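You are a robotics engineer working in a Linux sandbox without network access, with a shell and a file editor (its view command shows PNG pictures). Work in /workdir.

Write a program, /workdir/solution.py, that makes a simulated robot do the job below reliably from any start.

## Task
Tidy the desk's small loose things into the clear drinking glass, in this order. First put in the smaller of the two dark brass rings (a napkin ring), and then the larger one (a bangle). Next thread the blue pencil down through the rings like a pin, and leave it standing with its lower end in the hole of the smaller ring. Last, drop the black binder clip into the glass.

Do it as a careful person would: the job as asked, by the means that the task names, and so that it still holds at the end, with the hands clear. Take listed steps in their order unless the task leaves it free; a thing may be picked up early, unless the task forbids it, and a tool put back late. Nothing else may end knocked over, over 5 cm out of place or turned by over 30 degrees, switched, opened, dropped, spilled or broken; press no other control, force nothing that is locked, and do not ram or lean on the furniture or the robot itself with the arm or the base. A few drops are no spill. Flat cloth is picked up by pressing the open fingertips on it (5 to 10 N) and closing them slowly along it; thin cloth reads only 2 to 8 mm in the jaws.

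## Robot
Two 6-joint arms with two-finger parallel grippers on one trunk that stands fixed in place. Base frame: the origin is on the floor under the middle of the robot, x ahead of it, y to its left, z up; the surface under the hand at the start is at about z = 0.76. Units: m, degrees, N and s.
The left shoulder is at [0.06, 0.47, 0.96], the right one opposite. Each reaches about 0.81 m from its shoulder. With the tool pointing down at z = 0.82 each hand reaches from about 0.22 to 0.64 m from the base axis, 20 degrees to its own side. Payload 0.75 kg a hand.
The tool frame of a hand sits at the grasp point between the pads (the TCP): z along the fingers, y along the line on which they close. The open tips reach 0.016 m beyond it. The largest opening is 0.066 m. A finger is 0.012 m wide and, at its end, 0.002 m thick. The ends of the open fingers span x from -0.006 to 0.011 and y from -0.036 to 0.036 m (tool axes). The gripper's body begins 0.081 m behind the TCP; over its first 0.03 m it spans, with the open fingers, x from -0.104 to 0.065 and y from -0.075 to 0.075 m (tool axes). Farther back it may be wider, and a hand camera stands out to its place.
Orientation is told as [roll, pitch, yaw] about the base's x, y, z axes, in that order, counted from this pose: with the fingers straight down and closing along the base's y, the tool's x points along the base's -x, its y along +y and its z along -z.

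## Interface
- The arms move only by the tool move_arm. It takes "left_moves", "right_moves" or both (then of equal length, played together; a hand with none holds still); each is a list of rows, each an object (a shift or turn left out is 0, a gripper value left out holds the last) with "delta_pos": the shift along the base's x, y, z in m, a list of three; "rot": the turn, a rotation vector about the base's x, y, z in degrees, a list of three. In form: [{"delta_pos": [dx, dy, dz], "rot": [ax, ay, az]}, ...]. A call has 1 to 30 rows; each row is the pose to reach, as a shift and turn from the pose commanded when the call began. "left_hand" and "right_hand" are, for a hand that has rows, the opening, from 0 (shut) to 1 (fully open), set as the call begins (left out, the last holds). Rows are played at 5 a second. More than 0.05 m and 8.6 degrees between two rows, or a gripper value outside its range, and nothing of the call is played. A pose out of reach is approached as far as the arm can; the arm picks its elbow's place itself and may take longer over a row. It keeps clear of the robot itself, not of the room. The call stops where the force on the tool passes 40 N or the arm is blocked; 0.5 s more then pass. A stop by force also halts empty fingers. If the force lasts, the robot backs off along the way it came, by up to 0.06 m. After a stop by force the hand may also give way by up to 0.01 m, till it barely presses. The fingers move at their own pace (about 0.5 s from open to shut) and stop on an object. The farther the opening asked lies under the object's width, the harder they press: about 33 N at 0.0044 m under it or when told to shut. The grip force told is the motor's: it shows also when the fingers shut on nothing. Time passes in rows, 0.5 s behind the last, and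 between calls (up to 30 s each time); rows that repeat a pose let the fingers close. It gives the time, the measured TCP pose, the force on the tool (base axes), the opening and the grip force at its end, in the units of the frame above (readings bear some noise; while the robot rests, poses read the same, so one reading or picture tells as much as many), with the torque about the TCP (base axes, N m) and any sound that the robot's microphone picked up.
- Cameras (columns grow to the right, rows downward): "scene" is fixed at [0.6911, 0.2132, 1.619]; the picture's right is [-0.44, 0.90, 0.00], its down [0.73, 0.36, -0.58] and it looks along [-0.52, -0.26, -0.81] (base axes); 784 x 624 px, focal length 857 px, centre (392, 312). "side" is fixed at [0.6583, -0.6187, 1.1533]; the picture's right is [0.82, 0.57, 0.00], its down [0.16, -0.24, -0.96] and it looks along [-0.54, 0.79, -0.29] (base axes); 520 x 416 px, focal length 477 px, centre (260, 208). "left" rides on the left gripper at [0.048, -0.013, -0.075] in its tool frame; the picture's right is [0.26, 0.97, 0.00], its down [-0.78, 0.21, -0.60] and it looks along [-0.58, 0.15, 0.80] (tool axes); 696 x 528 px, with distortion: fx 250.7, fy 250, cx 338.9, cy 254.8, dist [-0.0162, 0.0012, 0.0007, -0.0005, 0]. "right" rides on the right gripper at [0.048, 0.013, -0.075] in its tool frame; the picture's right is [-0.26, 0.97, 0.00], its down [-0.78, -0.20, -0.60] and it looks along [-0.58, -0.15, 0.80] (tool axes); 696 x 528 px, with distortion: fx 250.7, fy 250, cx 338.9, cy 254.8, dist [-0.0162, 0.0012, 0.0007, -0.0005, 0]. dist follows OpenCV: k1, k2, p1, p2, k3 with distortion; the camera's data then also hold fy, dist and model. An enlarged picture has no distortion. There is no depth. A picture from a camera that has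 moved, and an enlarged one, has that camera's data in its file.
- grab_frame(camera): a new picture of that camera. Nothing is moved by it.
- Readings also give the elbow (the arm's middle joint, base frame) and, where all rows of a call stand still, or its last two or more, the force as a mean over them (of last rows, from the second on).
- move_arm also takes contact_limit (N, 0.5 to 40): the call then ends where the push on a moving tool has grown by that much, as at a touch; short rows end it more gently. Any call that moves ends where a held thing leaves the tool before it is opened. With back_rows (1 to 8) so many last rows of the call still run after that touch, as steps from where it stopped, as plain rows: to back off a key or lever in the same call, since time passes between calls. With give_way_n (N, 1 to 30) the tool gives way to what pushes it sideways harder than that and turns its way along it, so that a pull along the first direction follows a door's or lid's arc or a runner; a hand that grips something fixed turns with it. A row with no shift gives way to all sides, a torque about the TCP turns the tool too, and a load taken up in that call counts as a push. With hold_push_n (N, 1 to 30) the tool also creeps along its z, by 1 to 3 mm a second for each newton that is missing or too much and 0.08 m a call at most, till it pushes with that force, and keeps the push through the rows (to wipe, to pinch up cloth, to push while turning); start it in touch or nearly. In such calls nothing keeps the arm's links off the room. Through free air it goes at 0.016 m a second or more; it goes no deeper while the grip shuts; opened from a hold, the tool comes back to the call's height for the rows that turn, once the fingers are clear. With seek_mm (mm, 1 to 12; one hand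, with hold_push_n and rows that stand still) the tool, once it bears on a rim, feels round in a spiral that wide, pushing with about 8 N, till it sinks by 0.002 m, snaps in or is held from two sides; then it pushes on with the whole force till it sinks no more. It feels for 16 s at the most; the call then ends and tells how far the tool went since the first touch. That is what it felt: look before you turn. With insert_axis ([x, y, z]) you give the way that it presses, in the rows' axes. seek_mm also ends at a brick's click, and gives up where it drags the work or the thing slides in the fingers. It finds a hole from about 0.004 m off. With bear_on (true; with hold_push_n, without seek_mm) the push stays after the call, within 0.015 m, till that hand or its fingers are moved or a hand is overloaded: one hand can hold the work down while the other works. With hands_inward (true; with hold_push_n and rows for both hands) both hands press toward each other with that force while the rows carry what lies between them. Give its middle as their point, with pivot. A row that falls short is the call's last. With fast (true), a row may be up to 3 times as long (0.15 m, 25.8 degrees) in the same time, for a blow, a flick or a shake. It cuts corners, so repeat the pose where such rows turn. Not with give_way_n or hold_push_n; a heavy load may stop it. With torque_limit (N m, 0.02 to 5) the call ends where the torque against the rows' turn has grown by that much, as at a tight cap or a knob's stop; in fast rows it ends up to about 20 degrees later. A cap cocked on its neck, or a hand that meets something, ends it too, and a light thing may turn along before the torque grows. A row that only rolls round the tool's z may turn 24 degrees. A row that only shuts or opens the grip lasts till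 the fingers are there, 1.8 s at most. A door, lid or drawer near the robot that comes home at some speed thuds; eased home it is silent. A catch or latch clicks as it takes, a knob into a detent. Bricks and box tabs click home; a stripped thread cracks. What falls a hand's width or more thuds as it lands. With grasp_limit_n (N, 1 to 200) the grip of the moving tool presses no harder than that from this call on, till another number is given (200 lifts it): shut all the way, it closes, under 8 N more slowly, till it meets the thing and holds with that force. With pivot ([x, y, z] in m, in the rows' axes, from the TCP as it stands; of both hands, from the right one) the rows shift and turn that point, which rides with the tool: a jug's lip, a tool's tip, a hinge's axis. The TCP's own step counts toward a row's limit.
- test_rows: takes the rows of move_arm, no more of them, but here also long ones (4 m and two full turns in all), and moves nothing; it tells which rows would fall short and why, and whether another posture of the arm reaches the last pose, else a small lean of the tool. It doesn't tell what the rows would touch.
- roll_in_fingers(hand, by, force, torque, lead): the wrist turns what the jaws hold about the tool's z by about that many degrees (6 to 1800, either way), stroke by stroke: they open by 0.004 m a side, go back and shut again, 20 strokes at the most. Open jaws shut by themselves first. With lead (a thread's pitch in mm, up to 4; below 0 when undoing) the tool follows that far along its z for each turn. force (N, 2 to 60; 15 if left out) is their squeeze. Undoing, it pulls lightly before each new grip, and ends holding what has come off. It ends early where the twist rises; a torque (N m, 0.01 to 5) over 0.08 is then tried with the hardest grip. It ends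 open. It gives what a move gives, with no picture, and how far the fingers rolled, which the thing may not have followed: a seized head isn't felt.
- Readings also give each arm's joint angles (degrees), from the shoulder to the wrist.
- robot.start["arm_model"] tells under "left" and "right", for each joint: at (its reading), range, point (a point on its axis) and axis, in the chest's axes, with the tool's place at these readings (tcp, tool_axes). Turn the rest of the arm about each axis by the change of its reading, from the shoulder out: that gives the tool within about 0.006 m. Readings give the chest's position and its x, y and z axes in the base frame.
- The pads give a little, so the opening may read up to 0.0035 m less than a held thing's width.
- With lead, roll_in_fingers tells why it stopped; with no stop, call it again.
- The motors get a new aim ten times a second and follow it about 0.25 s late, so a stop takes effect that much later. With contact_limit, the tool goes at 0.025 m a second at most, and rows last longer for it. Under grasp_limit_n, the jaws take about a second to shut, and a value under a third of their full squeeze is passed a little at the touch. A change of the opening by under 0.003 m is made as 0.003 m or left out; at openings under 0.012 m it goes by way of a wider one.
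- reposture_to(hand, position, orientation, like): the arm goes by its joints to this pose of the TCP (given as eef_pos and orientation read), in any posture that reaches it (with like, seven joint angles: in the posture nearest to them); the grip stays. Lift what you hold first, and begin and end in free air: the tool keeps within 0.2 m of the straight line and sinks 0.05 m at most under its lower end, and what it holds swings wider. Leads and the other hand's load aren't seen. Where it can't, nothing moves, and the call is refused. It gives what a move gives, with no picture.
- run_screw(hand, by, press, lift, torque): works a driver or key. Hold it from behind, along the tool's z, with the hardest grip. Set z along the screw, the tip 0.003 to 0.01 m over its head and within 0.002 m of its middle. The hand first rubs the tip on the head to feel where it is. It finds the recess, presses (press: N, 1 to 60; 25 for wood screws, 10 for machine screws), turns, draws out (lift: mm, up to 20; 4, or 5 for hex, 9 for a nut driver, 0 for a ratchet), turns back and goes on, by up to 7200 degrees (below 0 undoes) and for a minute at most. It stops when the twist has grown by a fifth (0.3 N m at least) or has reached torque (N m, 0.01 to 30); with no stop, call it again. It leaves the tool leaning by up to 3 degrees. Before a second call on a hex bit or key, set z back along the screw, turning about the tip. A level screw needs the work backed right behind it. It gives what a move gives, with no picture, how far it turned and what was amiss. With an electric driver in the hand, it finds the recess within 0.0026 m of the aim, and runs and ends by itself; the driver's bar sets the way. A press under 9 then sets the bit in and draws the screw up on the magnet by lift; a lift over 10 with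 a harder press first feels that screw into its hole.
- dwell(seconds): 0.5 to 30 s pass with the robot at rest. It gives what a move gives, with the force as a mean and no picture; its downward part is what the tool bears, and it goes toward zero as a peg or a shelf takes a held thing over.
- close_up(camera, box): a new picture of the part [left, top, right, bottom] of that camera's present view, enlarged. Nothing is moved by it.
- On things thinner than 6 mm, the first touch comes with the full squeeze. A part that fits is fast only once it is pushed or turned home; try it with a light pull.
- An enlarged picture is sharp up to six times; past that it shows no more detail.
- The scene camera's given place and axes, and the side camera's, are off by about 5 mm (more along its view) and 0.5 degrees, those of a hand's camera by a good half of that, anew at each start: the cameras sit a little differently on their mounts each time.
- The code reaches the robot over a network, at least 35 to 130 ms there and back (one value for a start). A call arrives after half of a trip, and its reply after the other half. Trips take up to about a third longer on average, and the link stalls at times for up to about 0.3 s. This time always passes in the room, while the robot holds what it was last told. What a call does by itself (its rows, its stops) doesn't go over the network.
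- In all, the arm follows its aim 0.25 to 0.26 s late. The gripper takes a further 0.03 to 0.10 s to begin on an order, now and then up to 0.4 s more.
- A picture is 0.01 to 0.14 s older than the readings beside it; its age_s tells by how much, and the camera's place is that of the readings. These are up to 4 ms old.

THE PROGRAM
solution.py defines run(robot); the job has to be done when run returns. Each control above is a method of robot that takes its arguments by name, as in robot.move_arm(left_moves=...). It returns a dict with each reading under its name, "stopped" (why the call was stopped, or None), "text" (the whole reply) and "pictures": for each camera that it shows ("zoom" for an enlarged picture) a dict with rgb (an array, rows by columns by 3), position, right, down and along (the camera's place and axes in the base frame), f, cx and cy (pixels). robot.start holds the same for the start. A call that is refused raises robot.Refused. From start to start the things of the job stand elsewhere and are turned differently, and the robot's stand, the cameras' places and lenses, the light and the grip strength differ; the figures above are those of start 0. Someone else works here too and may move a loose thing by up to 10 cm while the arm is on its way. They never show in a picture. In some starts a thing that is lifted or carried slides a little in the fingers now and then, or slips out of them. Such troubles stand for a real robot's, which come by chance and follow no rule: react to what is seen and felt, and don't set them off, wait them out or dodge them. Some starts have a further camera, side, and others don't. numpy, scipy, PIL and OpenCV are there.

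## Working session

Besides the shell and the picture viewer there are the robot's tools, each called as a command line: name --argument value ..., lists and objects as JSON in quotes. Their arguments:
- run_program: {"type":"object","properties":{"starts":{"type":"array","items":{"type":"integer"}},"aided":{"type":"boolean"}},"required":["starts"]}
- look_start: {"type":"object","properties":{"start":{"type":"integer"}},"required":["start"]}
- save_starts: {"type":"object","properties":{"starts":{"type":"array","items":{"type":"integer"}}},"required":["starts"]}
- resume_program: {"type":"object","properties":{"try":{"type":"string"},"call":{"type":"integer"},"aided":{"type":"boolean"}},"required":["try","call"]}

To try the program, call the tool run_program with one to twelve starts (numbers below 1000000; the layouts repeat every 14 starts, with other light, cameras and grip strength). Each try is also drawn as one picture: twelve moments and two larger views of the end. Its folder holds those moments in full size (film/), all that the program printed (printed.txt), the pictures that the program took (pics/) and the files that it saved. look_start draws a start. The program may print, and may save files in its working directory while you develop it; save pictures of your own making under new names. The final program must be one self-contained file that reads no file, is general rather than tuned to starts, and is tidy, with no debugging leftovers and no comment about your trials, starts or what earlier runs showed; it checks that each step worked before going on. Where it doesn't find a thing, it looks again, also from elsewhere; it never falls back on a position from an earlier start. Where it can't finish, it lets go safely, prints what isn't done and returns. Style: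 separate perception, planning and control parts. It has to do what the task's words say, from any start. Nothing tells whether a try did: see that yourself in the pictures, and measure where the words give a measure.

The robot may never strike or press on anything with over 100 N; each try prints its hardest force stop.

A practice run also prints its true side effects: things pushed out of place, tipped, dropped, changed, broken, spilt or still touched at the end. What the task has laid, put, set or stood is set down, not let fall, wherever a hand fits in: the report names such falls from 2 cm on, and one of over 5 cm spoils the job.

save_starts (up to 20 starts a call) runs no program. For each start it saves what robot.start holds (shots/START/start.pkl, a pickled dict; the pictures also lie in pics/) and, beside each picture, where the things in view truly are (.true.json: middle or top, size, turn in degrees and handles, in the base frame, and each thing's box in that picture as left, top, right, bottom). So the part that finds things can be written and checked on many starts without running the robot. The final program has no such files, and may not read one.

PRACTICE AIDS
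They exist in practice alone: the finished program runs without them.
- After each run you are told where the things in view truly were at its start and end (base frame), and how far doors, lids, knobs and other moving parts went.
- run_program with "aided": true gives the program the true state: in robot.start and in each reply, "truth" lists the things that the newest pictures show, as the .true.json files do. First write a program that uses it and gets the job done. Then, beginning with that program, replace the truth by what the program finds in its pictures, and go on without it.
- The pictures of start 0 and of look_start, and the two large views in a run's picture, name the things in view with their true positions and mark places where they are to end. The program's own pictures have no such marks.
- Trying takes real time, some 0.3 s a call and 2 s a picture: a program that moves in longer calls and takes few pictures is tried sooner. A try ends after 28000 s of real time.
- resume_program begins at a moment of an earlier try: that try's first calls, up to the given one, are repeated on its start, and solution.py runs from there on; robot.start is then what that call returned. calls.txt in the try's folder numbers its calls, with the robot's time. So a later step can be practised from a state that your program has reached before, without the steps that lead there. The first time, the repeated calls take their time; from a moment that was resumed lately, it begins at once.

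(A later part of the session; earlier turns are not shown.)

run_program --starts '[116,115,112,110,111,117]'

```text
start 116: the program ran to its end; ended at 416 s after 268 calls; force stops 0; side effects: none; picture: runs/050_start116/film.png
truly, at the start (base frame, m): napkin ring middle [0.333, -0.12, 0.766], turned -119.0 degrees; tumbler middle [0.33, 0.1, 0.806], turned -90.0 degrees; brass bangle middle [0.37, -0.009, 0.766], turned -115.0 degrees; pencil middle [0.314, 0.17, 0.764], turned 174.0 degrees; binder clip middle [0.472, -0.007, 0.768], turned 180.0 degrees; lid middle [0.575, 0.13, 0.844], turned -90.0 degrees; lid middle [0.54, 0.07, 0.799], turned -90.0 degrees; balm jar middle [0.54, 0.07, 0.781], turned -90.0 degrees; letter middle [0.41, -0.345, 0.787], its own corners [[0.273, -0.268, 0.79], [0.301, -0.455, 0.77], [0.547, -0.422, 0.789], [0.518, -0.235, 0.766]], 100% lying open; stapled manual middle [0.425, -0.31, 0.763], turned -82.0 degrees; vitamin bottle middle [0.575, 0.13, 0.804], turned -90.0 degrees; usb stick middle [0.54, -0.1, 0.764], turned -20.0 degrees; monitor middle [0.7, -0.115, 0.975], turned -88.0 degrees; lid middle [0.67, 0.19, 0.879], turned -90.0 degrees; keyboard middle [0.445, -0.425, 0.778], turned -52.0 degrees; ink bottle middle [0.67, 0.19, 0.821], turned -90.0 degrees
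truly, at the end (base frame, m): napkin ring middle [0.327, 0.106, 0.778], turned -117.0 degrees; tumbler middle [0.33, 0.101, 0.806], turned -84.0 degrees; brass bangle middle [0.331, 0.101, 0.834], turned -84.0 degrees; pencil middle [0.328, 0.127, 0.852], turned -98.0 degrees; binder clip middle [0.33, 0.096, 0.81], turned 167.0 degrees; letter middle [0.41, -0.345, 0.787], its own corners [[0.273, -0.268, 0.79], [0.301, -0.455, 0.77], [0.547, -0.422, 0.789], [0.518, -0.235, 0.766]], 100% lying open; keyboard middle [0.445, -0.425, 0.778], turned -52.0 degrees; keyboard enter key middle [0.485, -0.472, 0.786], slid to -0.0 (shut 0.0, open 0.003); file folder middle [0.47, 0.45, 0.764], turned -30.0 degrees; stapled manual middle [0.425, -0.31, 0.763], turned -82.0 degrees; legal pad middle [0.37, -0.58, 0.763], turned 10.0 degrees; file folder middle [0.51, 0.426, 0.781], turned 14.0 degrees; stapled report middle [0.5, 0.42, 0.773], turned -70.0 degrees; letter middle [0.55, 0.42, 0.803], its own corners [[0.374, 0.413, 0.803], [0.513, 0.248, 0.803], [0.726, 0.427, 0.803], [0.588, 0.592, 0.803]], 100% lying open; stapled report middle [0.54, 0.42, 0.79], turned -30.0 degrees; file folder middle [0.55, 0.402, 0.798], turned 58.0 degrees
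truly, parts that move: monitor power key slides from 0 (shut) to 3 (open) mm: -0 at the start, -0 to -0 on the way, -0 at the end; keyboard enter key slides from 0 (shut) to 3 (open) mm: -0 at the start, -0 to -0 on the way, -0 at the end; keyboard print key slides from 0 (shut) to 3 (open) mm: -0 at the start, -0 to -0 on the way, -0 at the end
the pencil has moved

start 115: the program ran to its end; ended at 460 s after 282 calls; force stops 0; side effects: none; picture: runs/050_start115/film.png
truly, at the start (base frame, m): napkin ring middle [0.337, -0.112, 0.766], turned -177.0 degrees; tumbler middle [0.396, 0.072, 0.806], turned 77.0 degrees; brass bangle middle [0.422, -0.054, 0.766], turned -98.0 degrees; pencil middle [0.272, 0.172, 0.764], turned -104.0 degrees; binder clip middle [0.53, 0.008, 0.768], turned -166.0 degrees; lid middle [0.575, 0.13, 0.844], turned -90.0 degrees; lid middle [0.54, 0.07, 0.799], turned -90.0 degrees; usb stick middle [0.54, -0.1, 0.764], turned -20.0 degrees; balm jar middle [0.54, 0.07, 0.781], turned -90.0 degrees; monitor middle [0.7, -0.115, 0.975], turned -88.0 degrees; vitamin bottle middle [0.575, 0.13, 0.804], turned -90.0 degrees; letter middle [0.41, -0.345, 0.787], its own corners [[0.273, -0.268, 0.79], [0.301, -0.455, 0.77], [0.547, -0.422, 0.789], [0.518, -0.235, 0.766]], 100% lying open; stapled manual middle [0.425, -0.31, 0.763], turned -82.0 degrees; lid middle [0.67, 0.19, 0.879], turned -90.0 degrees; ink bottle middle [0.67, 0.19, 0.821], turned -90.0 degrees; keyboard middle [0.445, -0.425, 0.778], turned -52.0 degrees
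truly, at the end (base frame, m): napkin ring middle [0.397, 0.071, 0.778], turned 107.0 degrees; tumbler middle [0.397, 0.072, 0.806], turned 78.0 degrees; brass bangle middle [0.397, 0.072, 0.833], turned -49.0 degrees; pencil middle [0.367, 0.072, 0.847], turned 3.0 degrees; binder clip middle [0.41, 0.075, 0.801], turned 61.0 degrees; letter middle [0.41, -0.345, 0.787], its own corners [[0.273, -0.268, 0.79], [0.301, -0.455, 0.77], [0.547, -0.422, 0.789], [0.518, -0.235, 0.766]], 100% lying open; keyboard middle [0.445, -0.425, 0.778], turned -52.0 degrees; keyboard enter key middle [0.485, -0.472, 0.786], slid to -0.0 (shut 0.0, open 0.003); stapled manual middle [0.425, -0.31, 0.763], turned -82.0 degrees; file folder middle [0.47, 0.45, 0.764], turned -30.0 degrees; legal pad middle [0.37, -0.58, 0.763], turned 10.0 degrees; file folder middle [0.51, 0.426, 0.781], turned 14.0 degrees; stapled report middle [0.5, 0.42, 0.773], turned -70.0 degrees; letter middle [0.55, 0.42, 0.803], its own corners [[0.374, 0.413, 0.803], [0.513, 0.248, 0.803], [0.726, 0.427, 0.803], [0.588, 0.592, 0.803]], 100% lying open; stapled report middle [0.54, 0.42, 0.79], turned -30.0 degrees; file folder middle [0.55, 0.402, 0.798], turned 58.0 degrees
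truly, parts that move: monitor power key slides from 0 (shut) to 3 (open) mm: -0 at the start, -0 to -0 on the way, -0 at the end; keyboard enter key slides from 0 (shut) to 3 (open) mm: -0 at the start, -0 to -0 on the way, -0 at the end; keyboard print key slides from 0 (shut) to 3 (open) mm: -0 at the start, -0 to -0 on the way, -0 at the end; computer eject key slides from 0 (shut) to 3 (open) mm: -0 at the start, -0 to -0 on the way, -0 at the end
the binder clip is not where it was
Not done: the pencil's end is not in the napkin ring

start 112: the program ran to its end; ended at 402 s after 259 calls; force stops 0; side effects: none; picture: runs/050_start112/film.png
truly, at the start (base frame, m): napkin ring middle [0.239, -0.02, 0.766], turned 6.0 degrees; tumbler middle [0.391, 0.005, 0.806], turned 66.0 degrees; brass bangle middle [0.275, -0.122, 0.766], turned 121.0 degrees; pencil middle [0.239, 0.182, 0.764], turned 73.0 degrees; binder clip middle [0.484, -0.068, 0.768], turned 14.0 degrees; lid middle [0.54, -0.03, 0.799], turned -90.0 degrees; monitor middle [0.7, -0.215, 0.975], turned -88.0 degrees; usb stick middle [0.54, -0.2, 0.764], turned -20.0 degrees; lid middle [0.575, 0.03, 0.844], turned -90.0 degrees; balm jar middle [0.54, -0.03, 0.781], turned -90.0 degrees; stapled manual middle [0.425, -0.41, 0.763], turned -82.0 degrees; letter middle [0.41, -0.445, 0.787], its own corners [[0.273, -0.368, 0.79], [0.301, -0.555, 0.77], [0.547, -0.522, 0.789], [0.518, -0.335, 0.766]], 100% lying open; vitamin bottle middle [0.575, 0.03, 0.804], turned -90.0 degrees; lid middle [0.67, 0.09, 0.879], turned -90.0 degrees; stapled report middle [0.5, 0.32, 0.773], turned -70.0 degrees; file folder middle [0.51, 0.326, 0.781], turned 14.0 degrees
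truly, at the end (base frame, m): napkin ring middle [0.385, 0.008, 0.778], turned -116.0 degrees; tumbler middle [0.391, 0.007, 0.806], turned 64.0 degrees; brass bangle middle [0.391, 0.008, 0.834], turned 9.0 degrees; pencil middle [0.419, 0.008, 0.845], turned 172.0 degrees; binder clip middle [0.39, -0.007, 0.793], turned 104.0 degrees; letter middle [0.41, -0.445, 0.787], its own corners [[0.273, -0.368, 0.79], [0.301, -0.555, 0.77], [0.547, -0.522, 0.789], [0.518, -0.335, 0.766]], 100% lying open; stapled manual middle [0.425, -0.41, 0.763], turned -82.0 degrees; keyboard middle [0.445, -0.525, 0.778], turned -52.0 degrees; file folder middle [0.47, 0.35, 0.764], turned -30.0 degrees; file folder middle [0.51, 0.326, 0.781], turned 14.0 degrees; keyboard enter key middle [0.486, -0.572, 0.786], slid to -0.0 (shut 0.0, open 0.003); stapled report middle [0.5, 0.32, 0.773], turned -70.0 degrees; letter middle [0.55, 0.32, 0.803], its own corners [[0.374, 0.313, 0.803], [0.512, 0.148, 0.803], [0.726, 0.327, 0.803], [0.587, 0.492, 0.803]], 100% lying open; stapled report middle [0.54, 0.32, 0.79], turned -30.0 degrees; file folder middle [0.55, 0.302, 0.798], turned 58.0 degrees; keyboard print key middle [0.551, -0.563, 0.786], slid to -0.0 (shut 0.0, open 0.003)
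truly, parts that move: keyboard enter key slides from 0 (shut) to 3 (open) mm: -0 at the start, -0 to -0 on the way, -0 at the end; keyboard print key slides from 0 (shut) to 3 (open) mm: -0 at the start, -0 to -0 on the way, -0 at the end; computer eject key slides from 0 (shut) to 3 (open) mm: -0 at the start, -0 to -0 on the way, -0 at the end; disc tray slides from 0 (shut) to 140 (open) mm: 0 at the start, 0 to 0 on the way, 0 at the end
the pencil has moved

start 110: the program ran to its end; ended at 460 s after 300 calls; force stops 0; side effects: none; picture: runs/050_start110/film.png
truly, at the start (base frame, m): napkin ring middle [0.303, -0.093, 0.766], turned 61.0 degrees; tumbler middle [0.33, 0.1, 0.806], turned -90.0 degrees; brass bangle middle [0.435, -0.122, 0.766], turned -7.0 degrees; pencil middle [0.25, 0.35, 0.764], turned 85.0 degrees; binder clip middle [0.438, 0.054, 0.768], turned -98.0 degrees; lid middle [0.575, 0.13, 0.844], turned -90.0 degrees; lid middle [0.54, 0.07, 0.799], turned -90.0 degrees; usb stick middle [0.54, -0.1, 0.764], turned -20.0 degrees; monitor middle [0.7, -0.115, 0.975], turned -88.0 degrees; balm jar middle [0.54, 0.07, 0.781], turned -90.0 degrees; vitamin bottle middle [0.575, 0.13, 0.804], turned -90.0 degrees; stapled manual middle [0.425, -0.31, 0.763], turned -82.0 degrees; letter middle [0.41, -0.345, 0.787], its own corners [[0.273, -0.268, 0.79], [0.301, -0.455, 0.77], [0.547, -0.422, 0.789], [0.518, -0.235, 0.766]], 100% lying open; lid middle [0.67, 0.19, 0.879], turned -90.0 degrees; ink bottle middle [0.67, 0.19, 0.821], turned -90.0 degrees; file folder middle [0.55, 0.402, 0.798], turned 58.0 degrees
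truly, at the end (base frame, m): napkin ring middle [0.337, 0.099, 0.778], turned -29.0 degrees; tumbler middle [0.33, 0.1, 0.806], turned -90.0 degrees; brass bangle middle [0.33, 0.101, 0.834], turned -38.0 degrees; pencil middle [0.302, 0.099, 0.847], turned -13.0 degrees; binder clip middle [0.341, 0.1, 0.799], turned -80.0 degrees; letter middle [0.41, -0.345, 0.787], its own corners [[0.273, -0.268, 0.79], [0.301, -0.455, 0.77], [0.547, -0.422, 0.789], [0.518, -0.235, 0.766]], 100% lying open; keyboard middle [0.445, -0.425, 0.778], turned -52.0 degrees; keyboard enter key middle [0.485, -0.472, 0.786], slid to -0.0 (shut 0.0, open 0.003); file folder middle [0.47, 0.45, 0.764], turned -30.0 degrees; stapled manual middle [0.425, -0.31, 0.763], turned -82.0 degrees; legal pad middle [0.37, -0.58, 0.763], turned 10.0 degrees; file folder middle [0.51, 0.426, 0.781], turned 14.0 degrees; stapled report middle [0.5, 0.42, 0.773], turned -70.0 degrees; letter middle [0.55, 0.42, 0.803], its own corners [[0.374, 0.413, 0.803], [0.513, 0.248, 0.803], [0.726, 0.427, 0.803], [0.588, 0.592, 0.803]], 100% lying open; stapled report middle [0.54, 0.42, 0.79], turned -30.0 degrees; file folder middle [0.55, 0.402, 0.798], turned 58.0 degrees
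truly, parts that move: monitor power key slides from 0 (shut) to 3 (open) mm: -0 at the start, -0 to -0 on the way, -0 at the end; keyboard enter key slides from 0 (shut) to 3 (open) mm: -0 at the start, -0 to -0 on the way, -0 at the end; keyboard print key slides from 0 (shut) to 3 (open) mm: -0 at the start, -0 to -0 on the way, -0 at the end; computer eject key slides from 0 (shut) to 3 (open) mm: -0 at the start, -0 to -0 on the way, -0 at the end; keyboard sleep key slides from 0 (shut) to 3 (open) mm: -0 at the start, -0 to -0 on the way, -0 at the end

start 111: the program ran to its end; ended at 394 s after 254 calls; force stops 0; side effects: none; picture: runs/050_start111/film.png
truly, at the start (base frame, m): napkin ring middle [0.39, -0.152, 0.766], turned 102.0 degrees; tumbler middle [0.36, 0.026, 0.806], turned 104.0 degrees; brass bangle middle [0.508, -0.069, 0.766], turned -155.0 degrees; pencil middle [0.338, 0.182, 0.764], turned -89.0 degrees; binder clip middle [0.558, 0.039, 0.768], turned -68.0 degrees; letter middle [0.51, -0.345, 0.787], its own corners [[0.373, -0.268, 0.79], [0.401, -0.455, 0.77], [0.647, -0.422, 0.789], [0.618, -0.235, 0.766]], 100% lying open; stapled manual middle [0.525, -0.31, 0.763], turned -82.0 degrees; usb stick middle [0.64, -0.1, 0.764], turned -20.0 degrees; keyboard middle [0.545, -0.425, 0.778], turned -52.0 degrees; keyboard tray middle [0.512, 0.007, 0.663], slid to 0.0 (shut 0.0, open 0.28); lid middle [0.64, 0.07, 0.799], turned -90.0 degrees
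truly, at the end (base frame, m): napkin ring middle [0.364, 0.021, 0.778], turned 59.0 degrees; tumbler middle [0.359, 0.025, 0.806], turned 105.0 degrees; brass bangle middle [0.359, 0.026, 0.835], turned 155.0 degrees; pencil middle [0.333, 0.026, 0.848], turned -23.0 degrees; binder clip middle [0.362, 0.031, 0.795], turned -81.0 degrees; letter middle [0.51, -0.345, 0.787], its own corners [[0.373, -0.268, 0.79], [0.401, -0.455, 0.77], [0.647, -0.422, 0.789], [0.618, -0.235, 0.766]], 100% lying open; keyboard middle [0.545, -0.425, 0.778], turned -52.0 degrees; legal pad middle [0.47, -0.58, 0.763], turned 10.0 degrees; stapled manual middle [0.525, -0.31, 0.763], turned -82.0 degrees; file folder middle [0.57, 0.45, 0.764], turned -30.0 degrees; keyboard enter key middle [0.585, -0.472, 0.786], slid to -0.0 (shut 0.0, open 0.003); stapled report middle [0.6, 0.42, 0.773], turned -70.0 degrees; file folder middle [0.61, 0.426, 0.781], turned 14.0 degrees; letter middle [0.65, 0.42, 0.803], its own corners [[0.474, 0.413, 0.803], [0.613, 0.247, 0.803], [0.826, 0.427, 0.803], [0.688, 0.592, 0.803]], 100% lying open; stapled report middle [0.64, 0.42, 0.79], turned -30.0 degrees; file folder middle [0.65, 0.402, 0.798], turned 58.0 degrees
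truly, parts that move: keyboard tray slides from 0 (shut) to 280 (open) mm: 0 at the start, 0 to 0 on the way, 0 at the end; keyboard enter key slides from 0 (shut) to 3 (open) mm: -0 at the start, -0 to -0 on the way, -0 at the end; keyboard print key slides from 0 (shut) to 3 (open) mm: -0 at the start, -0 to -0 on the way, -0 at the end
the binder clip has moved

start 117: the program ran to its end; ended at 487 s after 387 calls; force stops 0; side effects: none; picture: runs/050_start117/film.png
truly, at the start (base frame, m): napkin ring middle [0.394, -0.091, 0.766], turned -115.0 degrees; tumbler middle [0.43, 0.0, 0.806], turned -90.0 degrees; brass bangle middle [0.506, -0.208, 0.766], turned 36.0 degrees; pencil middle [0.392, 0.098, 0.764], turned -30.0 degrees; binder clip middle [0.512, -0.068, 0.768], turned 87.0 degrees; letter middle [0.51, -0.445, 0.787], its own corners [[0.373, -0.368, 0.79], [0.401, -0.555, 0.77], [0.647, -0.522, 0.789], [0.618, -0.335, 0.766]], 100% lying open; stapled manual middle [0.525, -0.41, 0.763], turned -82.0 degrees; usb stick middle [0.64, -0.2, 0.764], turned -20.0 degrees; monitor middle [0.8, -0.215, 0.975], turned -88.0 degrees; lid middle [0.675, 0.03, 0.844], turned -90.0 degrees; lid middle [0.64, -0.03, 0.799], turned -90.0 degrees; keyboard middle [0.545, -0.525, 0.778], turned -52.0 degrees; vitamin bottle middle [0.675, 0.03, 0.804], turned -90.0 degrees; balm jar middle [0.64, -0.03, 0.781], turned -90.0 degrees; keyboard tray middle [0.512, -0.093, 0.663], slid to 0.0 (shut 0.0, open 0.28); stapled report middle [0.6, 0.32, 0.773], turned -70.0 degrees
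truly, at the end (base frame, m): napkin ring middle [0.434, -0.007, 0.778], turned -4.0 degrees; tumbler middle [0.43, -0.001, 0.806], turned -86.0 degrees; brass bangle middle [0.431, -0.001, 0.839], turned -27.0 degrees; pencil middle [0.41, 0.014, 0.848], turned -29.0 degrees; binder clip middle [0.436, -0.002, 0.8], turned 19.0 degrees; letter middle [0.51, -0.445, 0.787], its own corners [[0.373, -0.368, 0.79], [0.401, -0.555, 0.77], [0.647, -0.522, 0.789], [0.618, -0.335, 0.766]], 100% lying open; stapled manual middle [0.525, -0.41, 0.763], turned -82.0 degrees; keyboard middle [0.545, -0.525, 0.778], turned -52.0 degrees; file folder middle [0.57, 0.35, 0.764], turned -30.0 degrees; keyboard enter key middle [0.586, -0.572, 0.786], slid to -0.0 (shut 0.0, open 0.003); stapled report middle [0.6, 0.32, 0.773], turned -70.0 degrees; file folder middle [0.61, 0.326, 0.781], turned 14.0 degrees; legal pad middle [0.47, -0.68, 0.763], turned 10.0 degrees; letter middle [0.65, 0.32, 0.803], its own corners [[0.474, 0.313, 0.803], [0.612, 0.148, 0.803], [0.826, 0.327, 0.803], [0.687, 0.492, 0.803]], 100% lying open; stapled report middle [0.64, 0.32, 0.79], turned -30.0 degrees; computer backup key middle [0.636, 0.695, 0.95], slid to -0.0 (shut 0.0, open 0.003)
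truly, parts that move: keyboard tray slides from 0 (shut) to 280 (open) mm: 0 at the start, 0 to 0 on the way, 0 at the end; monitor power key slides from 0 (shut) to 3 (open) mm: -0 at the start, -0 to -0 on the way, -0 at the end; keyboard enter key slides from 0 (shut) to 3 (open) mm: -0 at the start, -0 to -0 on the way, -0 at the end; computer backup key slides from 0 (shut) to 3 (open) mm: -0 at the start, -0 to -0 on the way, -0 at the end; computer eject key slides from 0 (shut) to 3 (open) mm: -0 at the start, -0 to -0 on the way, -0 at the end
the glass does not stand still, or is not to be seen; trying again
```

```bash
cd /workdir; cat dev/tip.py; python dev/tip.py 116,0.327,0.106,0.328,0.127,0.852,-98 115,0.397,0.071,0.367,0.072,0.847,3 112,0.385,0.008,0.419,0.008,0.845,172 110,0.337,0.099,0.302,0.099,0.847,-13 111,0.364,0.021,0.333,0.026,0.848,-23 117,0.434,-0.007,0.41,0.014,0.848,-29; cat runs/050_start115/printed.txt; ls runs/050_start115/pics | tail -20; cat src/50_job.py
```

```text
import sys,numpy as np
for a in sys.argv[1:]:
    n,rx,ry,px,py,pz,t=map(float,a.split(','))
    lean=np.arccos(min((pz-0.7725)/0.086,1)); tip=np.array([px,py])+0.086*np.sin(lean)*np.array([np.cos(np.radians(t)),np.sin(np.radians(t))])
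    print(int(n),'lean %.0f'%np.degrees(lean),'tip-ring %.4f'%np.linalg.norm(tip-[rx,ry]))
116 lean 22 tip-ring 0.0120
115 lean 30 tip-ring 0.0133
112 lean 33 tip-ring 0.0134
110 lean 30 tip-ring 0.0119
111 lean 29 tip-ring 0.0131
117 lean 29 tip-ring 0.0121
the binder clip is not where it was
Not done: the pencil's end is not in the napkin ring
263_right.json
263_right.png
265_right.json
265_right.png
266_scene.json
266_scene.png
285_right.json
285_right.png
287_right.json
287_right.png
292_right.json
292_right.png
296_right.json
296_right.png
309_scene.json
309_scene.png
312_zoom.json
312_zoom.png
313_zoom.json
313_zoom.png


# ======================================================================================
# The job
# ======================================================================================


class Job:
    """Puts the things into the glass one by one, and looks how each has come to lie before going on."""

    ORDER = (RING, BANGLE, PENCIL, CLIP)
    LOOKOUTS = ((0.31, 0.2, 1.04), (0.47, 0.2, 1.04), (0.36, 0.32, 1.04), (0.4, 0.12, 1.02))
    TRIES, MENDS = 14, 2
    TOO_STEEP = 40

    def __init__(self, robot):
        self.rig = Rig(robot)
        self.eyes = Eyes(self.rig)
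        self.room = self.survey()
        self.watch, self.planner = Watch(self.eyes, self.room), Planner(self.rig, self.room, self.eyes)
        self.hands = Hands(self.rig, self.room, self.watch, self.planner)

    def survey(self):
        """Look at the desk from above with all cameras, till every thing is found."""
        shots = list(self.eyes.first)
        for count, place in enumerate(self.LOOKOUTS):
            for arm in self.rig.arms.values():
                arm.follow(in_rows(arm.kin, np.linspace(arm.q, arm.kin.joints(arm.on_own_side(place), TOOL_DOWN), 40)))
            shots += [self.eyes.shoot(camera) for camera in self.eyes.gains]
            things = self.eyes.calibrate(shots) if count else {}
            if len(things) == len(SURE):
                break
        if GLASS not in things:
            raise Trouble("the glass was not found")
        return Room([self.eyes.corrected(shot) for shot in shots], things)

    def inspect(self, kind, by_far_hand=False, demand=1.0):
        """Look into the glass for a thing, and at what it may have shifted there."""
        glass = self.room.things[GLASS].point
        first, second = sorted(self.rig.arms.values(), key=lambda arm: norm(arm.pos - glass), reverse=by_far_hand)
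        try:
            if by_far_hand:
                self.hands.park()
            views = next(self.hands.surround(first, 0.12))
        except Trouble:
            self.hands.park()
            views = next(self.hands.surround(second, 0.12))
        for other in {kind} | self.room.inside - {RING}:
            self.watch.in_glass(views, other, demand if other == kind else 1.0)
        self.planner.review()

    def locate(self, kind):
        """Find a thing on the desk or in the glass, from more and more places; tells whether it was found.

        One that has left the desk is sought in the glass first, but for the clip, which is hard to make out there.
        """
        if kind not in self.room.things and kind != CLIP:
            self.inspect(kind)
        if kind not in self.room.inside:
            self.hands.park()
            self.watch.glance()
        if kind not in self.room.things:
            self.inspect(kind)
        for place in self.LOOKOUTS:
            for arm in self.rig.arms.values():
                if kind not in self.room.things:
                    self.hands.park()
                    self.hands.travel(arm, arm.on_own_side(place), TOOL_DOWN, FULL_GAP)
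                    self.watch.glance(arm.side)
        return kind in self.room.things

    def bring(self, kind):
        """Take a thing into the glass, or to a place on the desk from which it can be taken there."""
        self.hands.park()
        if kind == CLIP:
            self.watch.note_glass()
        self.planner.review()
        pick = self.planner.pick(kind)
        if not np.isfinite(pick.cost):
            raise Trouble(f"the {kind} can't be reached")
        self.planner.failed.append(pick)
        self.hands.take(pick)
        if pick.relay:
            self.hands.set_down(pick.relay)
        else:
            self.deliver(self.hands.thread if kind == PENCIL else self.hands.put_in)
        self.planner.failed.pop()

    def deliver(self, action):
        """Bring what is held into the glass; if that fails with the thing still in hand, look again and try anew."""
        try:
            action()
        except Trouble as trouble:
            self.hands.check_hold()
            if not self.hands.held:
                raise
            print(f"{trouble}; trying again")
            self.hands.park()
            self.hands.glance()
            self.planner.review()
            action()

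    def pencil_strays(self):
        """Whether the pencil is clearly seen to stand beside the napkin ring."""
        pencil, ring = self.room.things[PENCIL], self.room.things[RING]
        crossing = pencil.point + pencil.way * (ring.point - pencil.point)[2] / pencil.way[2]
        return pencil.score > 0.7 and norm(crossing - ring.point) > RADIUS[RING] + 0.003

    def needs_mending(self, kind):
        """Whether a thing in the glass has to be handled again; a stray pencil is first looked at from elsewhere.

        The bangle and the clip may catch in the mouth, and the bangle may stand too steeply for the rest to pass.
        """
        if kind == PENCIL:
            if self.pencil_strays():
                self.inspect(RING, by_far_hand=True)
            return self.pencil_strays()
        thing = self.room.things[kind]
        if kind == BANGLE:
            return angle_between(thing.way, UP) > self.TOO_STEEP or thing.point[2] > RIM_Z + 0.003
        return kind == CLIP and thing.point[2] > RIM_Z - 0.008

    def mend(self, kind):
        """Thread the pencil anew, or push a thing down; a weak sighting then counts for more than the one before."""
        if kind == PENCIL:
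            self.hands.draw_out()
            self.deliver(self.hands.thread)
        else:
            self.hands.push_down(kind)
            self.inspect(kind, demand=0.8)

    def do(self, kind):
        """Work on a thing till it is seen to lie well in the glass; after any trouble, look for it anew."""
        mends = 0
        for tries_left in range(self.TRIES, -1, -1):
            try:
                self.hands.empty()
                if not self.locate(kind) or not tries_left:
                    break
                if kind not in self.room.inside:
                    self.bring(kind)
                elif mends < self.MENDS and self.needs_mending(kind):
                    mends += 1
                    self.mend(kind)
                else:
                    break
            except Trouble as trouble:
                print(trouble)
        if kind not in self.room.inside:
            raise Trouble(f"the {kind} could not be {'brought in' if kind in self.room.things else 'found'}")

    def fault(self, kind):
        """What is wrong with the way a thing lies; or None."""
        if kind not in self.room.inside:
            return f"the {kind} is not in the glass"
        if kind == PENCIL:
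            return "the pencil's end is not in the napkin ring" if self.pencil_strays() else None
        if self.room.things[kind].point[2] > self.room.things[GLASS].point[2]:
            return f"the {kind} lies on the mouth of the glass"
        return None

    def finish(self):
        """Leave the hands empty and clear of everything."""
        for _ in range(3):
            try:
                self.hands.empty()
                self.hands.park()
                return
            except Trouble as trouble:
                print(trouble)


def run(robot):
    """Do the job, leave the hands clear, and tell what is not done."""
    try:
        job = Job(robot)
    except Exception as trouble:
        print(f"Nothing is done: {trouble}")
        return
    try:
        for kind in job.ORDER:
            job.do(kind)
    except Exception as trouble:
        print(f"Given up: {trouble}")
    finally:
        job.finish()
    for fault in filter(None, map(job.fault, job.ORDER)):
        print(f"Not done: {fault}")
```

View /workdir/runs/050_start115/film.png

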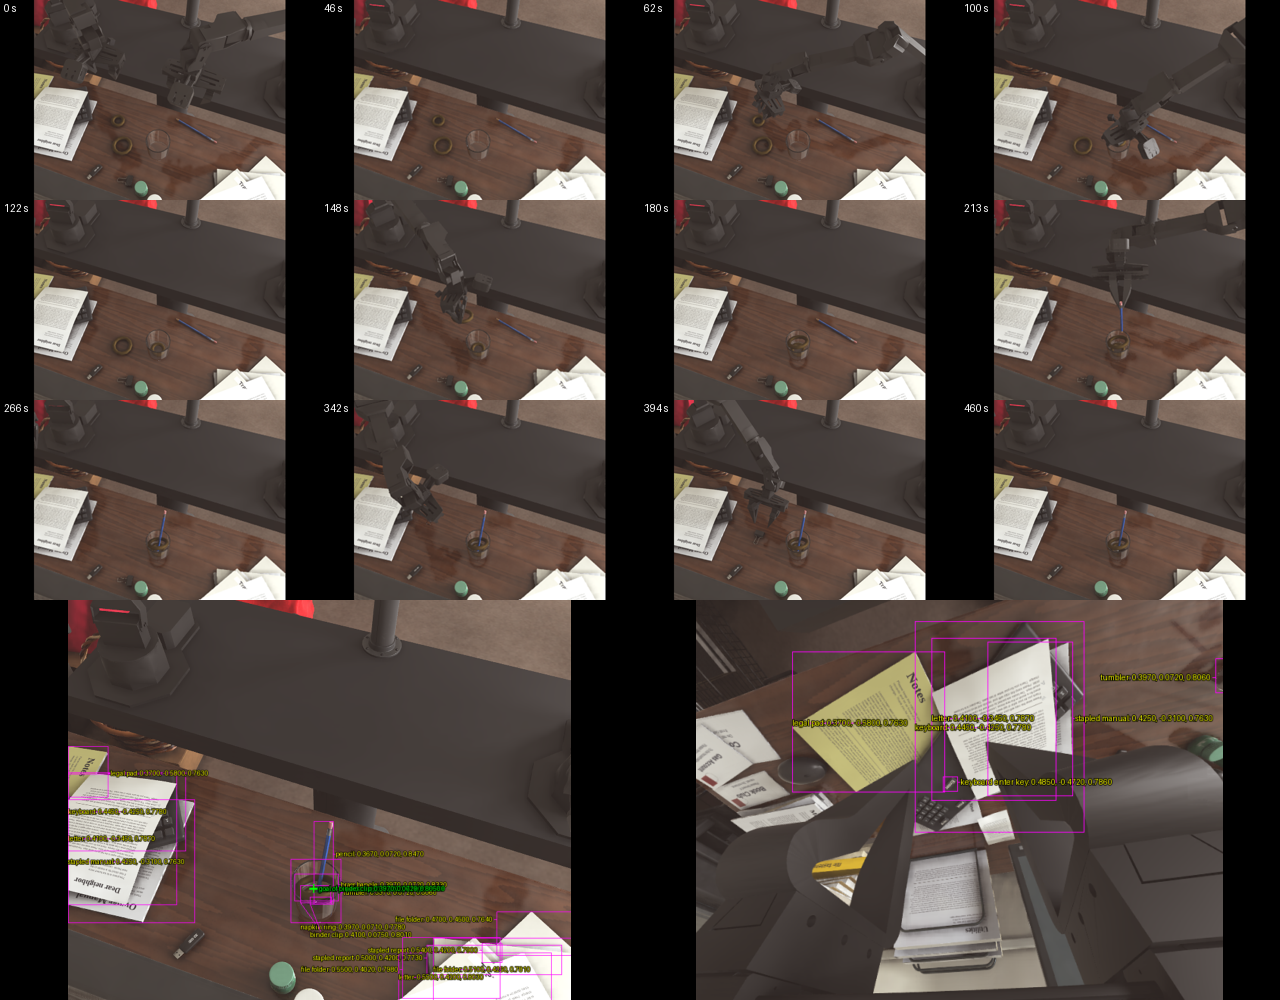

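```bash
cd /workdir; cat src/27_watch.py; sed -n 1,275p src/45_hands.py
```

```text
class Watch:
    """Keeps the room's things up to date from new pictures."""

    def __init__(self, eyes, room):
        self.eyes, self.room = eyes, room
        self.earlier = eyes.sight("scene").moved(-room.things[GLASS].point)

    def glance(self, camera="scene", held=None):
        """Follow whatever has moved on the desk, as far as a camera shows it; a kind that is held isn't sought."""
        view = self.eyes.look(camera)
        self.glass_moved(view)
        for kind in [kind for kind in SURE if kind not in self.room.inside | {GLASS, held}]:
            known = self.room.things.get(kind)
            thing = known and spot(view, kind, known.middle(), (0.025, 0.025)) or spot(view, kind)
            if not thing or known and known.apart(thing) < 0.012:
                continue
            if not (self.behind_glass(view, thing) or self.room.mistakes(thing)):
                self.room.things[kind] = thing

    def glass_moved(self, view=None):
        """Follow the glass if the scene camera, or a given view, shows it elsewhere; tells whether that is far."""
        view, known = view or self.eyes.look("scene"), self.room.things[GLASS]
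        glass = spot(view, GLASS, known.point, (0.025, 0.025)) or spot(view, GLASS, demand=1.15)
        return glass is not None and known.apart(glass) > 0.006 and self.room.follow_glass(glass) > 0.03

    def behind_glass(self, view, thing):
        """Whether a thing that seems to lie on the desk may be in the glass instead."""
        centres = thing.spine()[0]
        rays = np.linspace(centres, [on_plane(view, centre, RIM_Z) for centre in centres], 10)
        return (self.room.from_glass(rays).min(axis=0) < 0).mean() > 0.25

    def thing(self, side, kind):
        """The thing that a hand is over, from that hand's camera; or None."""
        known = self.room.things[kind]
        view = self.eyes.look(side)
        thing = spot(view, kind, known.middle(), (0.03, 0.03), 0.5, known.way)
        if thing is None:
            thing = spot(view, kind, known.middle(), (0.13, 0.13))
            return None if thing is None or self.room.mistakes(thing) else thing
        return thing

    def glass(self, side, load, higher):
        """The glass, from the camera of a hand over it, to which it may seem higher than it is; or None.

        A weak match will do where no other is found.
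        """
        view = self.eyes.look(side)
        if load:
            hide_thing(view, load)
        search = partial(spot, view.moved(-higher * UP), GLASS, self.room.things[GLASS].point)
        glass = search((0.025, 0.025), 0.4) or search((0.13, 0.13)) or search((0.025, 0.025), 0.4, demand=0.85)
        return glass and replace(glass, point=glass.point + higher * UP)

    def aligned(self, camera, kinds, top):
        """A list of one enlarged view of the glass and some height over it; it is empty if the glass isn't seen.

        The view is brought into agreement with the glass and with some kinds of ring in it.
        """
        glass, reach = self.room.things[GLASS], 0.02 if camera == "scene" else 0.035
        rings = [self.room.things[kind] for kind in kinds if kind in self.room.inside]
        box = glass.point + np.vstack([circle(0.04 + reach, 8) + height * UP for height in (-0.08, top)])
        view, match = align(self.eyes.look(camera, box), glass, rings, reach)
        return [view] if match > (0.36, 0.3, 0.27)[len(rings)] else []

    def note_glass(self):
        """Keep a view of the glass, with the rim's middle as its origin, to tell later what is new in it."""
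        for view in self.aligned("scene", (RING,), 0.12):
            self.earlier = view.moved(-self.room.things[GLASS].point)

    def in_glass(self, views, kind, demand=1.0):
        """Note how some views show a thing in the glass or on its mouth, if they do so well enough."""
        rim = self.room.things[GLASS].point
        floor = rim + (FLOOR_Z - REST_Z[GLASS]) * UP
        if kind == RING:
            sideways = np.arange(-2, 3) * 0.004
            thing = fit_ring(views, Thing(kind, floor + TUBE * UP), (sideways, sideways, [0, 0.008, 0.016]),
                             np.arange(-60, 61, 20))
        elif kind == BANGLE:
            heights = np.arange(-0.03, 0.011, 0.004)
            thing = fit_ring(views, Thing(kind, rim), ([0], [0], heights), np.arange(-80, 81, 10))
        elif kind == PENCIL:
            thing = fit_standing_pencil(views, floor)
        else:
            thing = fit_dropped_clip(views, self.earlier.moved(rim), floor)
        if thing.score > demand * IN_GLASS[kind] and norm((thing.point - rim)[:2]) < RADIUS[GLASS]:
            self.room.things[kind] = thing
            self.room.inside.add(kind)


class Hands:
    """What the hands can do; each move is planned from the room as it is known, and steered by new pictures."""

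    PARK = (0.3, 0.42, 1.06)
    RIM_SEEMS_LOWER = 0.002

    def __init__(self, rig, room, watch, planner):
        self.rig, self.room, self.watch, self.planner = rig, room, watch, planner
        self.held = None

    # ---- Travelling

    def load(self, arm):
        """The thing that an arm holds, in tool axes; or None."""
        return self.held.grip.hold() if self.held and self.held.arm is arm else None

    def glance(self):
        self.watch.glance(held=self.held and self.held.grip.kind)

    def travel(self, arm, pos, axes, gap=None, lowest=0.0):
        """Take a hand to a pose through free air; the last rows go by the droop that the arm has near their end."""
        rows = self.planner.route(arm, pos, axes, arm.gap if gap is None else gap, self.load(arm), lowest)
        if rows is None:
            raise Trouble("there is no free way for the arm")
        for part in np.split(rows, [-4] if len(rows) > 7 else []):
            arm.follow(part, gap)

    def park(self):
        """Take the empty hands out of the way, the one that is farther from the glass first."""
        for arm in sorted(self.rig.arms.values(), key=lambda arm: -norm(arm.pos - self.room.things[GLASS].point)):
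            if not self.load(arm) and norm(arm.pos - arm.on_own_side(self.PARK)) > 0.03:
                self.travel(arm, arm.on_own_side(self.PARK), TOOL_DOWN)

    def surround(self, observer, top, also=()):
        """Yields views of the glass and some height over it: from two sides, and then from more if asked again."""
        views, tried = [], [self.planner.scene_eye]
        for _ in range(3):
            post = self.planner.viewpoint(observer, tried, top, also)
            if not np.isfinite(post.cost):
                break
            self.travel(observer, post.pos, post.axes, FULL_GAP)
            views = views or self.watch.aligned("scene", (RING,), top)
            views = views + self.watch.aligned(observer.side, (RING,), top)
            if len(views) > 1:
                yield views
            if not views:
                self.glance()
            tried = [*tried, observer.pos] if views else [observer.pos]
        raise Trouble("the glass is not to be seen well from two sides")

    # ---- On the desk

    @staticmethod
    def grips(pick):
        """Whether the jaws' opening is that of the thing."""
        return abs(pick.arm.gap - HELD_GAP[pick.grip.part]) < (0.0045 if pick.grip.kind == PENCIL else 0.006)

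    def check_hold(self):
        if self.held and not self.grips(self.held):
            raise Trouble(f"the {self.held.grip.kind} has slipped")

    def approach(self, pick):
        """Come nearer to a thing till two looks agree on where it is; gives the pose in which to grip it."""
        arm, grip, kind = pick.arm, pick.grip, pick.grip.kind
        planned = thing = self.room.things[kind]
        for back in (HIGH_LOOK, LOW_LOOK, LOW_LOOK, LOW_LOOK):
            pos, axes = grip.pose(thing.point, grip.yaw_for(thing, pick.yaw))
            lookout = arm.kin.within_reach(pos - back * axes[:, 2], axes)
            if back == HIGH_LOOK:
                self.travel(arm, lookout, axes, FREE_GAP[grip.part])
            else:
                arm.line(lookout, axes)
            before, thing = thing, self.watch.thing(arm.side, kind)
            if thing is None:
                del self.room.things[kind]
                raise Trouble(f"the {kind} is not where it was")
            self.room.things[kind] = thing
            if thing.apart(planned) > 0.04:
                raise Trouble(f"the {kind} has moved")
            if back == LOW_LOOK and thing.apart(before) < 0.005:
                if self.watch.glass_moved():
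                    raise Trouble("the glass has moved")
                return grip.pose(thing.point, grip.yaw_for(thing, pick.yaw))
        raise Trouble(f"the {kind} does not lie still")

    @staticmethod
    def touch_down(arm, pos, axes):
        """Feel for the desk at a pose, and bring the fingertips to rest just over it."""
        arm.line(pos + 0.022 * UP, axes)
        arm.trim(pos + 0.022 * UP)
        arm.line(pos + 0.009 * UP, step=0.007)
        touch = arm.feel([arm.pos - 0.025 * UP])
        if touch is None:
            raise Trouble("the desk was not felt")
        for _ in range(3):
            arm.trim(at_height(pos, touch[2] + SKIM), within=0.0005)
            arm.settle()
            if arm.pos[2] < touch[2] + SKIM + 0.0025:
                break

    def take(self, pick):
        """Pick a thing up; jaws that stick on the desk are eased off it."""
        arm, kind, part = pick.arm, pick.grip.kind, pick.grip.part
        self.touch_down(arm, *self.approach(pick))
        arm.grip(0.0)
        for _ in range(4):
            if arm.gap > HELD_GAP[part] + 0.006:
                arm.rise(0.002)
        if not self.grips(pick):
            arm.grip(FREE_GAP[part])
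            raise Trouble(f"the fingers missed the {kind}")
        self.held = pick
        del self.room.things[kind]
        arm.rise(0.03)
        self.check_hold()

    def let_go(self, gap):
        arm, self.held = self.held.arm, None
        arm.grip(gap)

    def set_down(self, place):
        arm, grip = self.held.arm, self.held.grip
        self.travel(arm, arm.kin.within_reach(place.pos + 0.04 * UP, place.axes), place.axes)
        self.touch_down(arm, place.pos, place.axes)
        self.let_go(FREE_GAP[grip.part])
        self.room.things[grip.kind] = grip.hold().placed(place.pos, place.axes)
        arm.rise(0.04)

    def empty(self):
        """Set down whatever is still in the fingers."""
        if self.held and self.held.arm.gap > 0.002:
            self.park()
            place = self.planner.resting_place(self.held.arm, self.held.grip)
            if not np.isfinite(place.cost):
                raise Trouble(f"there is no place to set the {self.held.grip.kind} down")
            self.set_down(place)
        self.held = None

    # ---- In the glass

    def hover(self, arm, plan, gap=None):
        """Bring a hand over the glass by a plan's stations; gives the plan, at the place where that hand sees it."""
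        for _ in range(4):
            goal, planned = plan(), self.room.things[GLASS].point
            if not np.isfinite(goal.cost):
                raise Trouble("the hand can't get into the glass")
            shift, load = np.zeros(3), self.load(arm)
            for count, station in enumerate(goal.stations + 3 * goal.stations[-1:]):
                if count:
                    arm.line(station.pos + shift, station.axes)
                else:
                    self.travel(arm, station.pos, station.axes, gap)
                if count >= 2:
                    arm.trim(station.pos + shift)
                self.check_hold()
                rim = self.watch.glass(arm.side, load and load.placed(arm.pos, arm.axes), shift[2])
                if rim is None:
                    self.glance()
                    break
                higher = np.clip(rim.point[2] + self.RIM_SEEMS_LOWER - planned[2], -0.006 if count else 0, 0.022)
                change, shift = self.room.follow_glass(rim), at_height(rim.point - planned, higher)
                if norm(shift[:2]) > 0.03 or count and change > 0.014:
                    break
                if count >= 2 and change < 0.003:
                    return goal.shifted(shift)
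        raise Trouble("the glass does not stand still, or is not to be seen")

    @staticmethod
    def back_out(arm, goal):
        for station in goal.stations[:0:-1]:
            arm.line(station.pos, station.axes, step=0.012)

    def put_in(self):
        """Lower a ring or the clip into the glass, and let it go."""
        arm, grip = self.held.arm, self.held.grip
        goal = self.hover(arm, partial(self.planner.release, arm, grip))
        halfway = (goal.pos + goal.stations[-1].pos) / 2
        try:
            arm.line(halfway, goal.axes, step=0.008)
            arm.trim(halfway)
            arm.line(goal.pos, step=0.006)
            arm.trim(goal.pos, within=0.0015, tries=2)
            self.check_hold()
            self.let_go(DROP_GAP[grip.kind])
        finally:
            self.back_out(arm, goal)

    def push_down(self, kind):
        """Push down a bangle or a clip that sticks up in the mouth of the glass, as far as it goes with ease."""
        self.park()
        arm = min(self.rig.arms.values(), key=lambda arm: self.planner.pushing(arm, kind).cost)
        goal = self.hover(arm, partial(self.planner.pushing, arm, kind), gap=0.0)
        try:
            arm.line(goal.inward[0], goal.axes, step=0.008)
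            arm.trim(goal.inward[0])
            arm.feel(goal.inward[1:], push=2.0)
        finally:
            arm.rise(0.015)
            self.back_out(arm, goal)

    def draw_out(self):
        """Take the pencil that stands in the glass by its top, and draw it out lengthwise."""
        self.park()
        pick, pose = self.planner.retrieval()
        if not np.isfinite(pick.cost):
            raise Trouble("the pencil can't be taken out of the glass")
        arm, ahead = pick.arm, pose.axes[:, 2]
        self.travel(arm, pose.pos - PENCIL_RETREAT * ahead, pose.axes, FULL_GAP)
        arm.line(pose.pos + 0.012 * ahead, pose.axes, step=0.01)
        arm.trim(pose.pos + 0.012 * ahead)
        for gap in (0.045, 0.03, 0.018, 0.0):
            arm.grip(gap)
        if not self.grips(pick):
            arm.grip(FULL_GAP)
            arm.line(pose.pos - PENCIL_RETREAT * ahead)
            raise Trouble("the fingers missed the pencil")
        self.held = pick
        self.room.inside.remove(PENCIL)
        arm.line(arm.pos - PENCIL_DRAW * self.room.things.pop(PENCIL).way, step=0.01)
        self.check_hold()

    def steer(self, arm, pencil, line, back):
        """Bring the held pencil's tip to a place so far back on its line; gives the pencil as it is then seen.

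        Near the end of the line, the hand feels its way.
        """
        tip, cameras = line.point - back * line.way, ("scene", self.rig.other(arm).side)
        for _ in range(3):
            hold, bears = pencil.held(arm.pos, arm.axes), False
            if back > 0.03:
                axes = aimed(arm.axes, hold.way, line.way) if angle_between(pencil.way, line.way) > 2.5 else arm.axes
                arm.line(tip - axes @ hold.point, axes, step=0.01)
            else:
                bears = arm.feel([tip - arm.axes @ hold.point]) is not None
            if not bears:
                arm.trim(tip - arm.axes @ hold.point, within=0.0015, tries=2)
            self.check_hold()
            views = [view for camera in cameras for view in self.watch.aligned(camera, (RING, BANGLE), 0.15)]
            if not views:
                raise Trouble("the glass is not where it was")
            pencil = fit_upright_pencil(views, hold.placed(arm.pos, arm.axes), 0.004)
            if norm((pencil.point - tip) * [1, 1, 0.25 if bears else 0.5]) < 0.004:
                break
        if norm((pencil.point - tip) * [1, 1, 0.6]) > 0.01:
            raise Trouble("the pencil does not follow its line")
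        return pencil

    def thread(self):
        """Steer the pencil down its line, by the other hand's camera and the scene camera, and let it go."""
        arm, grip = self.held.arm, self.held.grip
        goal, planned = self.planner.release(arm, grip), self.planner.line
        if not np.isfinite(goal.cost):
            raise Trouble("the pencil can't be brought upright over the glass")
        self.travel(arm, goal.stations[0].pos, goal.axes)
        for views in self.surround(self.rig.other(arm), 0.2, [(goal.pos, goal.axes)]):
            pencil = fit_upright_pencil(views, grip.hold().placed(arm.pos, arm.axes), 0.015)
            if pencil.score > 1:
                break
        self.watch.in_glass(views, BANGLE)
        self.planner.review()
        hold, line = pencil.held(arm.pos, arm.axes), self.planner.line
        if norm(line.point - planned.point) > 0.02:
            raise Trouble("the glass has moved")
        try:
            for back in (0.1, 0.05, 0.022, -0.002):
                pencil = self.steer(arm, pencil, line, back)
            self.let_go(DROP_GAP[PENCIL])
        finally:
            if self.held and self.grips(self.held):
                arm.line(arm.pos - max(RIM_Z + 0.03 - hold.placed(arm.pos, arm.axes).point[2], 0) * line.way)
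            else:
                arm.line(arm.pos - PENCIL_RETREAT * arm.axes[:, 2])
        self.travel(arm, arm.on_own_side(self.PARK), TOOL_DOWN, lowest=self.PARK[2])
```

```bash
cd /workdir; cat dev/zs.py; ls runs/050_start115/pics | grep png | tr '\n' ' '; tail -25 runs/050_start115/calls.txt | cut -c1-160
```

```text
import sys,cv2,numpy as np
ims=[]
for a in sys.argv[1:]:
    run,n=a.split(':'); import glob
    f=glob.glob(f'/workdir/runs/{run}/pics/{n}_*.png')[0]; im=cv2.imread(f).astype(float)
    im=np.clip(im*110/np.median(im),0,255).astype(np.uint8); k=400/max(im.shape[:2]); im=cv2.resize(im,None,fx=k,fy=k,interpolation=cv2.INTER_AREA)
    o=np.zeros((400,400,3),np.uint8); o[:im.shape[0],:im.shape[1]]=im; cv2.putText(o,run[-2:]+':'+n,(4,18),0,0.6,(0,255,255),2); ims.append(o)
while len(ims)%3: ims.append(0*ims[0])
cv2.imwrite('/workdir/v/a.png',np.vstack([np.hstack(ims[i:i+3]) for i in range(0,len(ims),3)]))
000_left.png 000_right.png 000_scene.png 000_side.png 003_scene.png 004_left.png 005_right.png 008_scene.png 009_left.png 010_right.png 017_scene.png 022_left.png 025_left.png 026_scene.png 050_left.png 052_left.png 058_left.png 073_zoom.png 074_zoom.png 078_scene.png 082_right.png 084_right.png 085_scene.png 103_right.png 105_right.png 110_right.png 125_zoom.png 126_zoom.png 130_scene.png 133_left.png 136_left.png 137_scene.png 159_zoom.png 160_zoom.png 163_zoom.png 164_zoom.png 167_zoom.png 168_zoom.png 176_zoom.png 178_zoom.png 185_zoom.png 186_zoom.png 193_zoom.png 194_zoom.png 198_scene.png 199_zoom.png 203_right.png 205_right.png 208_scene.png 209_zoom.png 213_right.png 215_right.png 216_scene.png 257_scene.png 258_zoom.png 263_right.png 265_right.png 266_scene.png 285_right.png 287_right.png 292_right.png 296_right.png 309_scene.png 312_zoom.png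 313_zoom.png 258 422.8 s move_arm
259 423.6 s move_arm
260 423.7 s grab_frame
261 424.8 s move_arm
262 425.7 s move_arm
263 426.5 s move_arm
264 426.7 s grab_frame
265 428.1 s move_arm
266 428.9 s move_arm
267 429.8 s move_arm
268 430.6 s move_arm
269 432.1 s move_arm
270 433.0 s move_arm
271 434.2 s move_arm
272 435.7 s move_arm
273 437.4 s move_arm
274 442.5 s move_arm
275 444.0 s move_arm
276 444.2 s grab_frame
277 450.1 s move_arm
278 451.6 s move_arm
279 451.7 s close_up
280 452.5 s close_up
281 458.6 s move_arm
282 460.1 s move_arm
```

```bash
cd /workdir; python dev/zs.py 050_start115:193 050_start115:194 050_start115:199 050_start115:312 050_start115:313 050_start115:203; grep -n "def fit_standing_pencil" -A32 src/20_things.py; grep -n "def align" -A28 src/20_things.py
```

```text
339:def fit_standing_pencil(views, floor):
340-    """Fit a pencil that stands on the glass's floor and leans through its mouth; a view along it does no harm.
341-
342-    The score is the share of its blue shaft that the views show, taken together.
343-    """
344-    first, last = PENCIL_BLUE
345-    marks = np.linspace(first, PENCIL_LENGTH, 36)
346-    signs, worst = np.where(marks < last, 1.0, -1.5), np.where(marks < RIM_Z - FLOOR_Z, -0.1, -1.0)
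347-    mouth = floor + (RIM_Z - FLOOR_Z) * UP
348-    patches = [facing_patch(view, mouth, 0.16) for view in views]
349-    blues = [patch.blur(soft(blueness(patch) - 0.1, 0.15), 0.0015) for patch in patches]
350-
351-    def pencil(rows):
352-        tips = floor + rows[..., :3]
353-        return tips, unit(tips - mouth - rows[..., [3, 4, 4]] * LEVEL)
354-
355-    def score(rows):
356-        tips, ways = pencil(rows)
357-        total = -(rows[:, 2] / 0.03) ** 2
358-        for patch, blue in zip(patches, blues):
359-            cells = patch.cell(tips[:, None] - marks[:, None] * ways[:, None])
360-            lengths = np.linalg.norm(np.gradient(cells, axis=1), axis=-1) * patch.step
361-            total = total + (np.maximum(lookup(blue, cells), worst) * signs * lengths).sum(axis=1) / (last - first)
362-        return total
363-
364-    steps = np.arange(-7, 8) * 0.0045
365-    rough = grid(steps, steps, [0], steps, steps)
366-    rough = rough[np.maximum(np.hypot(*rough[:, :2].T), np.hypot(*rough[:, 3:].T)) < 0.034]
367-    best, value = climb(score, rough, [0.002, 0.002, 0.003, 0.002, 0.002], (2, 2))
368-    return Thing(PENCIL, *pencil(best), value)
369-
370-
371-def dark_lumps(patch):
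293:def align(view, glass, rings, reach):
294-    """Move a view so that it shows the glass and the rings in it where they are held to be; gives it and the match."""
295-    patch = facing_patch(view, glass.point - 0.03 * UP, 0.085 + reach)
296-    parts = [(thing, round_match(patch, thing.kind, 0.6)) for thing in (glass, *rings)]
297-    deep = 0.025 * min(norm(glass.point - view.position), 0.3)
298-
299-    def score(rows):
300-        centres, spins = glass.point + rows[:, :3] @ patch.axes.T, tipped(rows[:, 3:])
301-        matches = [match(centres + spins @ (part.point - glass.point), spins @ part.frame()) for part, match in parts]
302-        return np.mean(matches, axis=0) - 0.003 * (rows[:, 2] / deep) ** 2 - 0.002 * (rows[:, 3:] ** 2).sum(axis=1)
303-
304-    sideways = np.arange(-reach, reach, 0.002)
305-    rough = grid(sideways, sideways, deep * np.array([-3, 0, 3]), [0], [0])
306-    best, value = climb(score, rough, [0.0015, 0.0015, deep, 2, 2], (2, 2, 1))
307-    shift = patch.axes @ best[:3]
308-    return view.moved(-shift, tipped(best[None, 3:])[0].T, glass.point + shift), value
309-
310-
311-def fit_upright_pencil(views, guess, doubt):
312-    """Fit a pencil that points down to its lines in some views; the score counts the views that agree."""
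313-    middle = guess.point - 0.08 * guess.way
314-    planes = []
315-    for view in views:
316-        facing = unit(np.cross(guess.way, middle - view.position))
317-        axes = np.column_stack([facing, guess.way, np.cross(facing, guess.way)])
318-        for seen in fit_pencil(Patch(view, middle, (0.03 + 4 * doubt, 0.13), 0.0008, axes), guess.way):
319-            planes.append((view, seen, unit(np.cross(seen.point - view.position, seen.way))))
320-    frame = guess.frame()
321-
```

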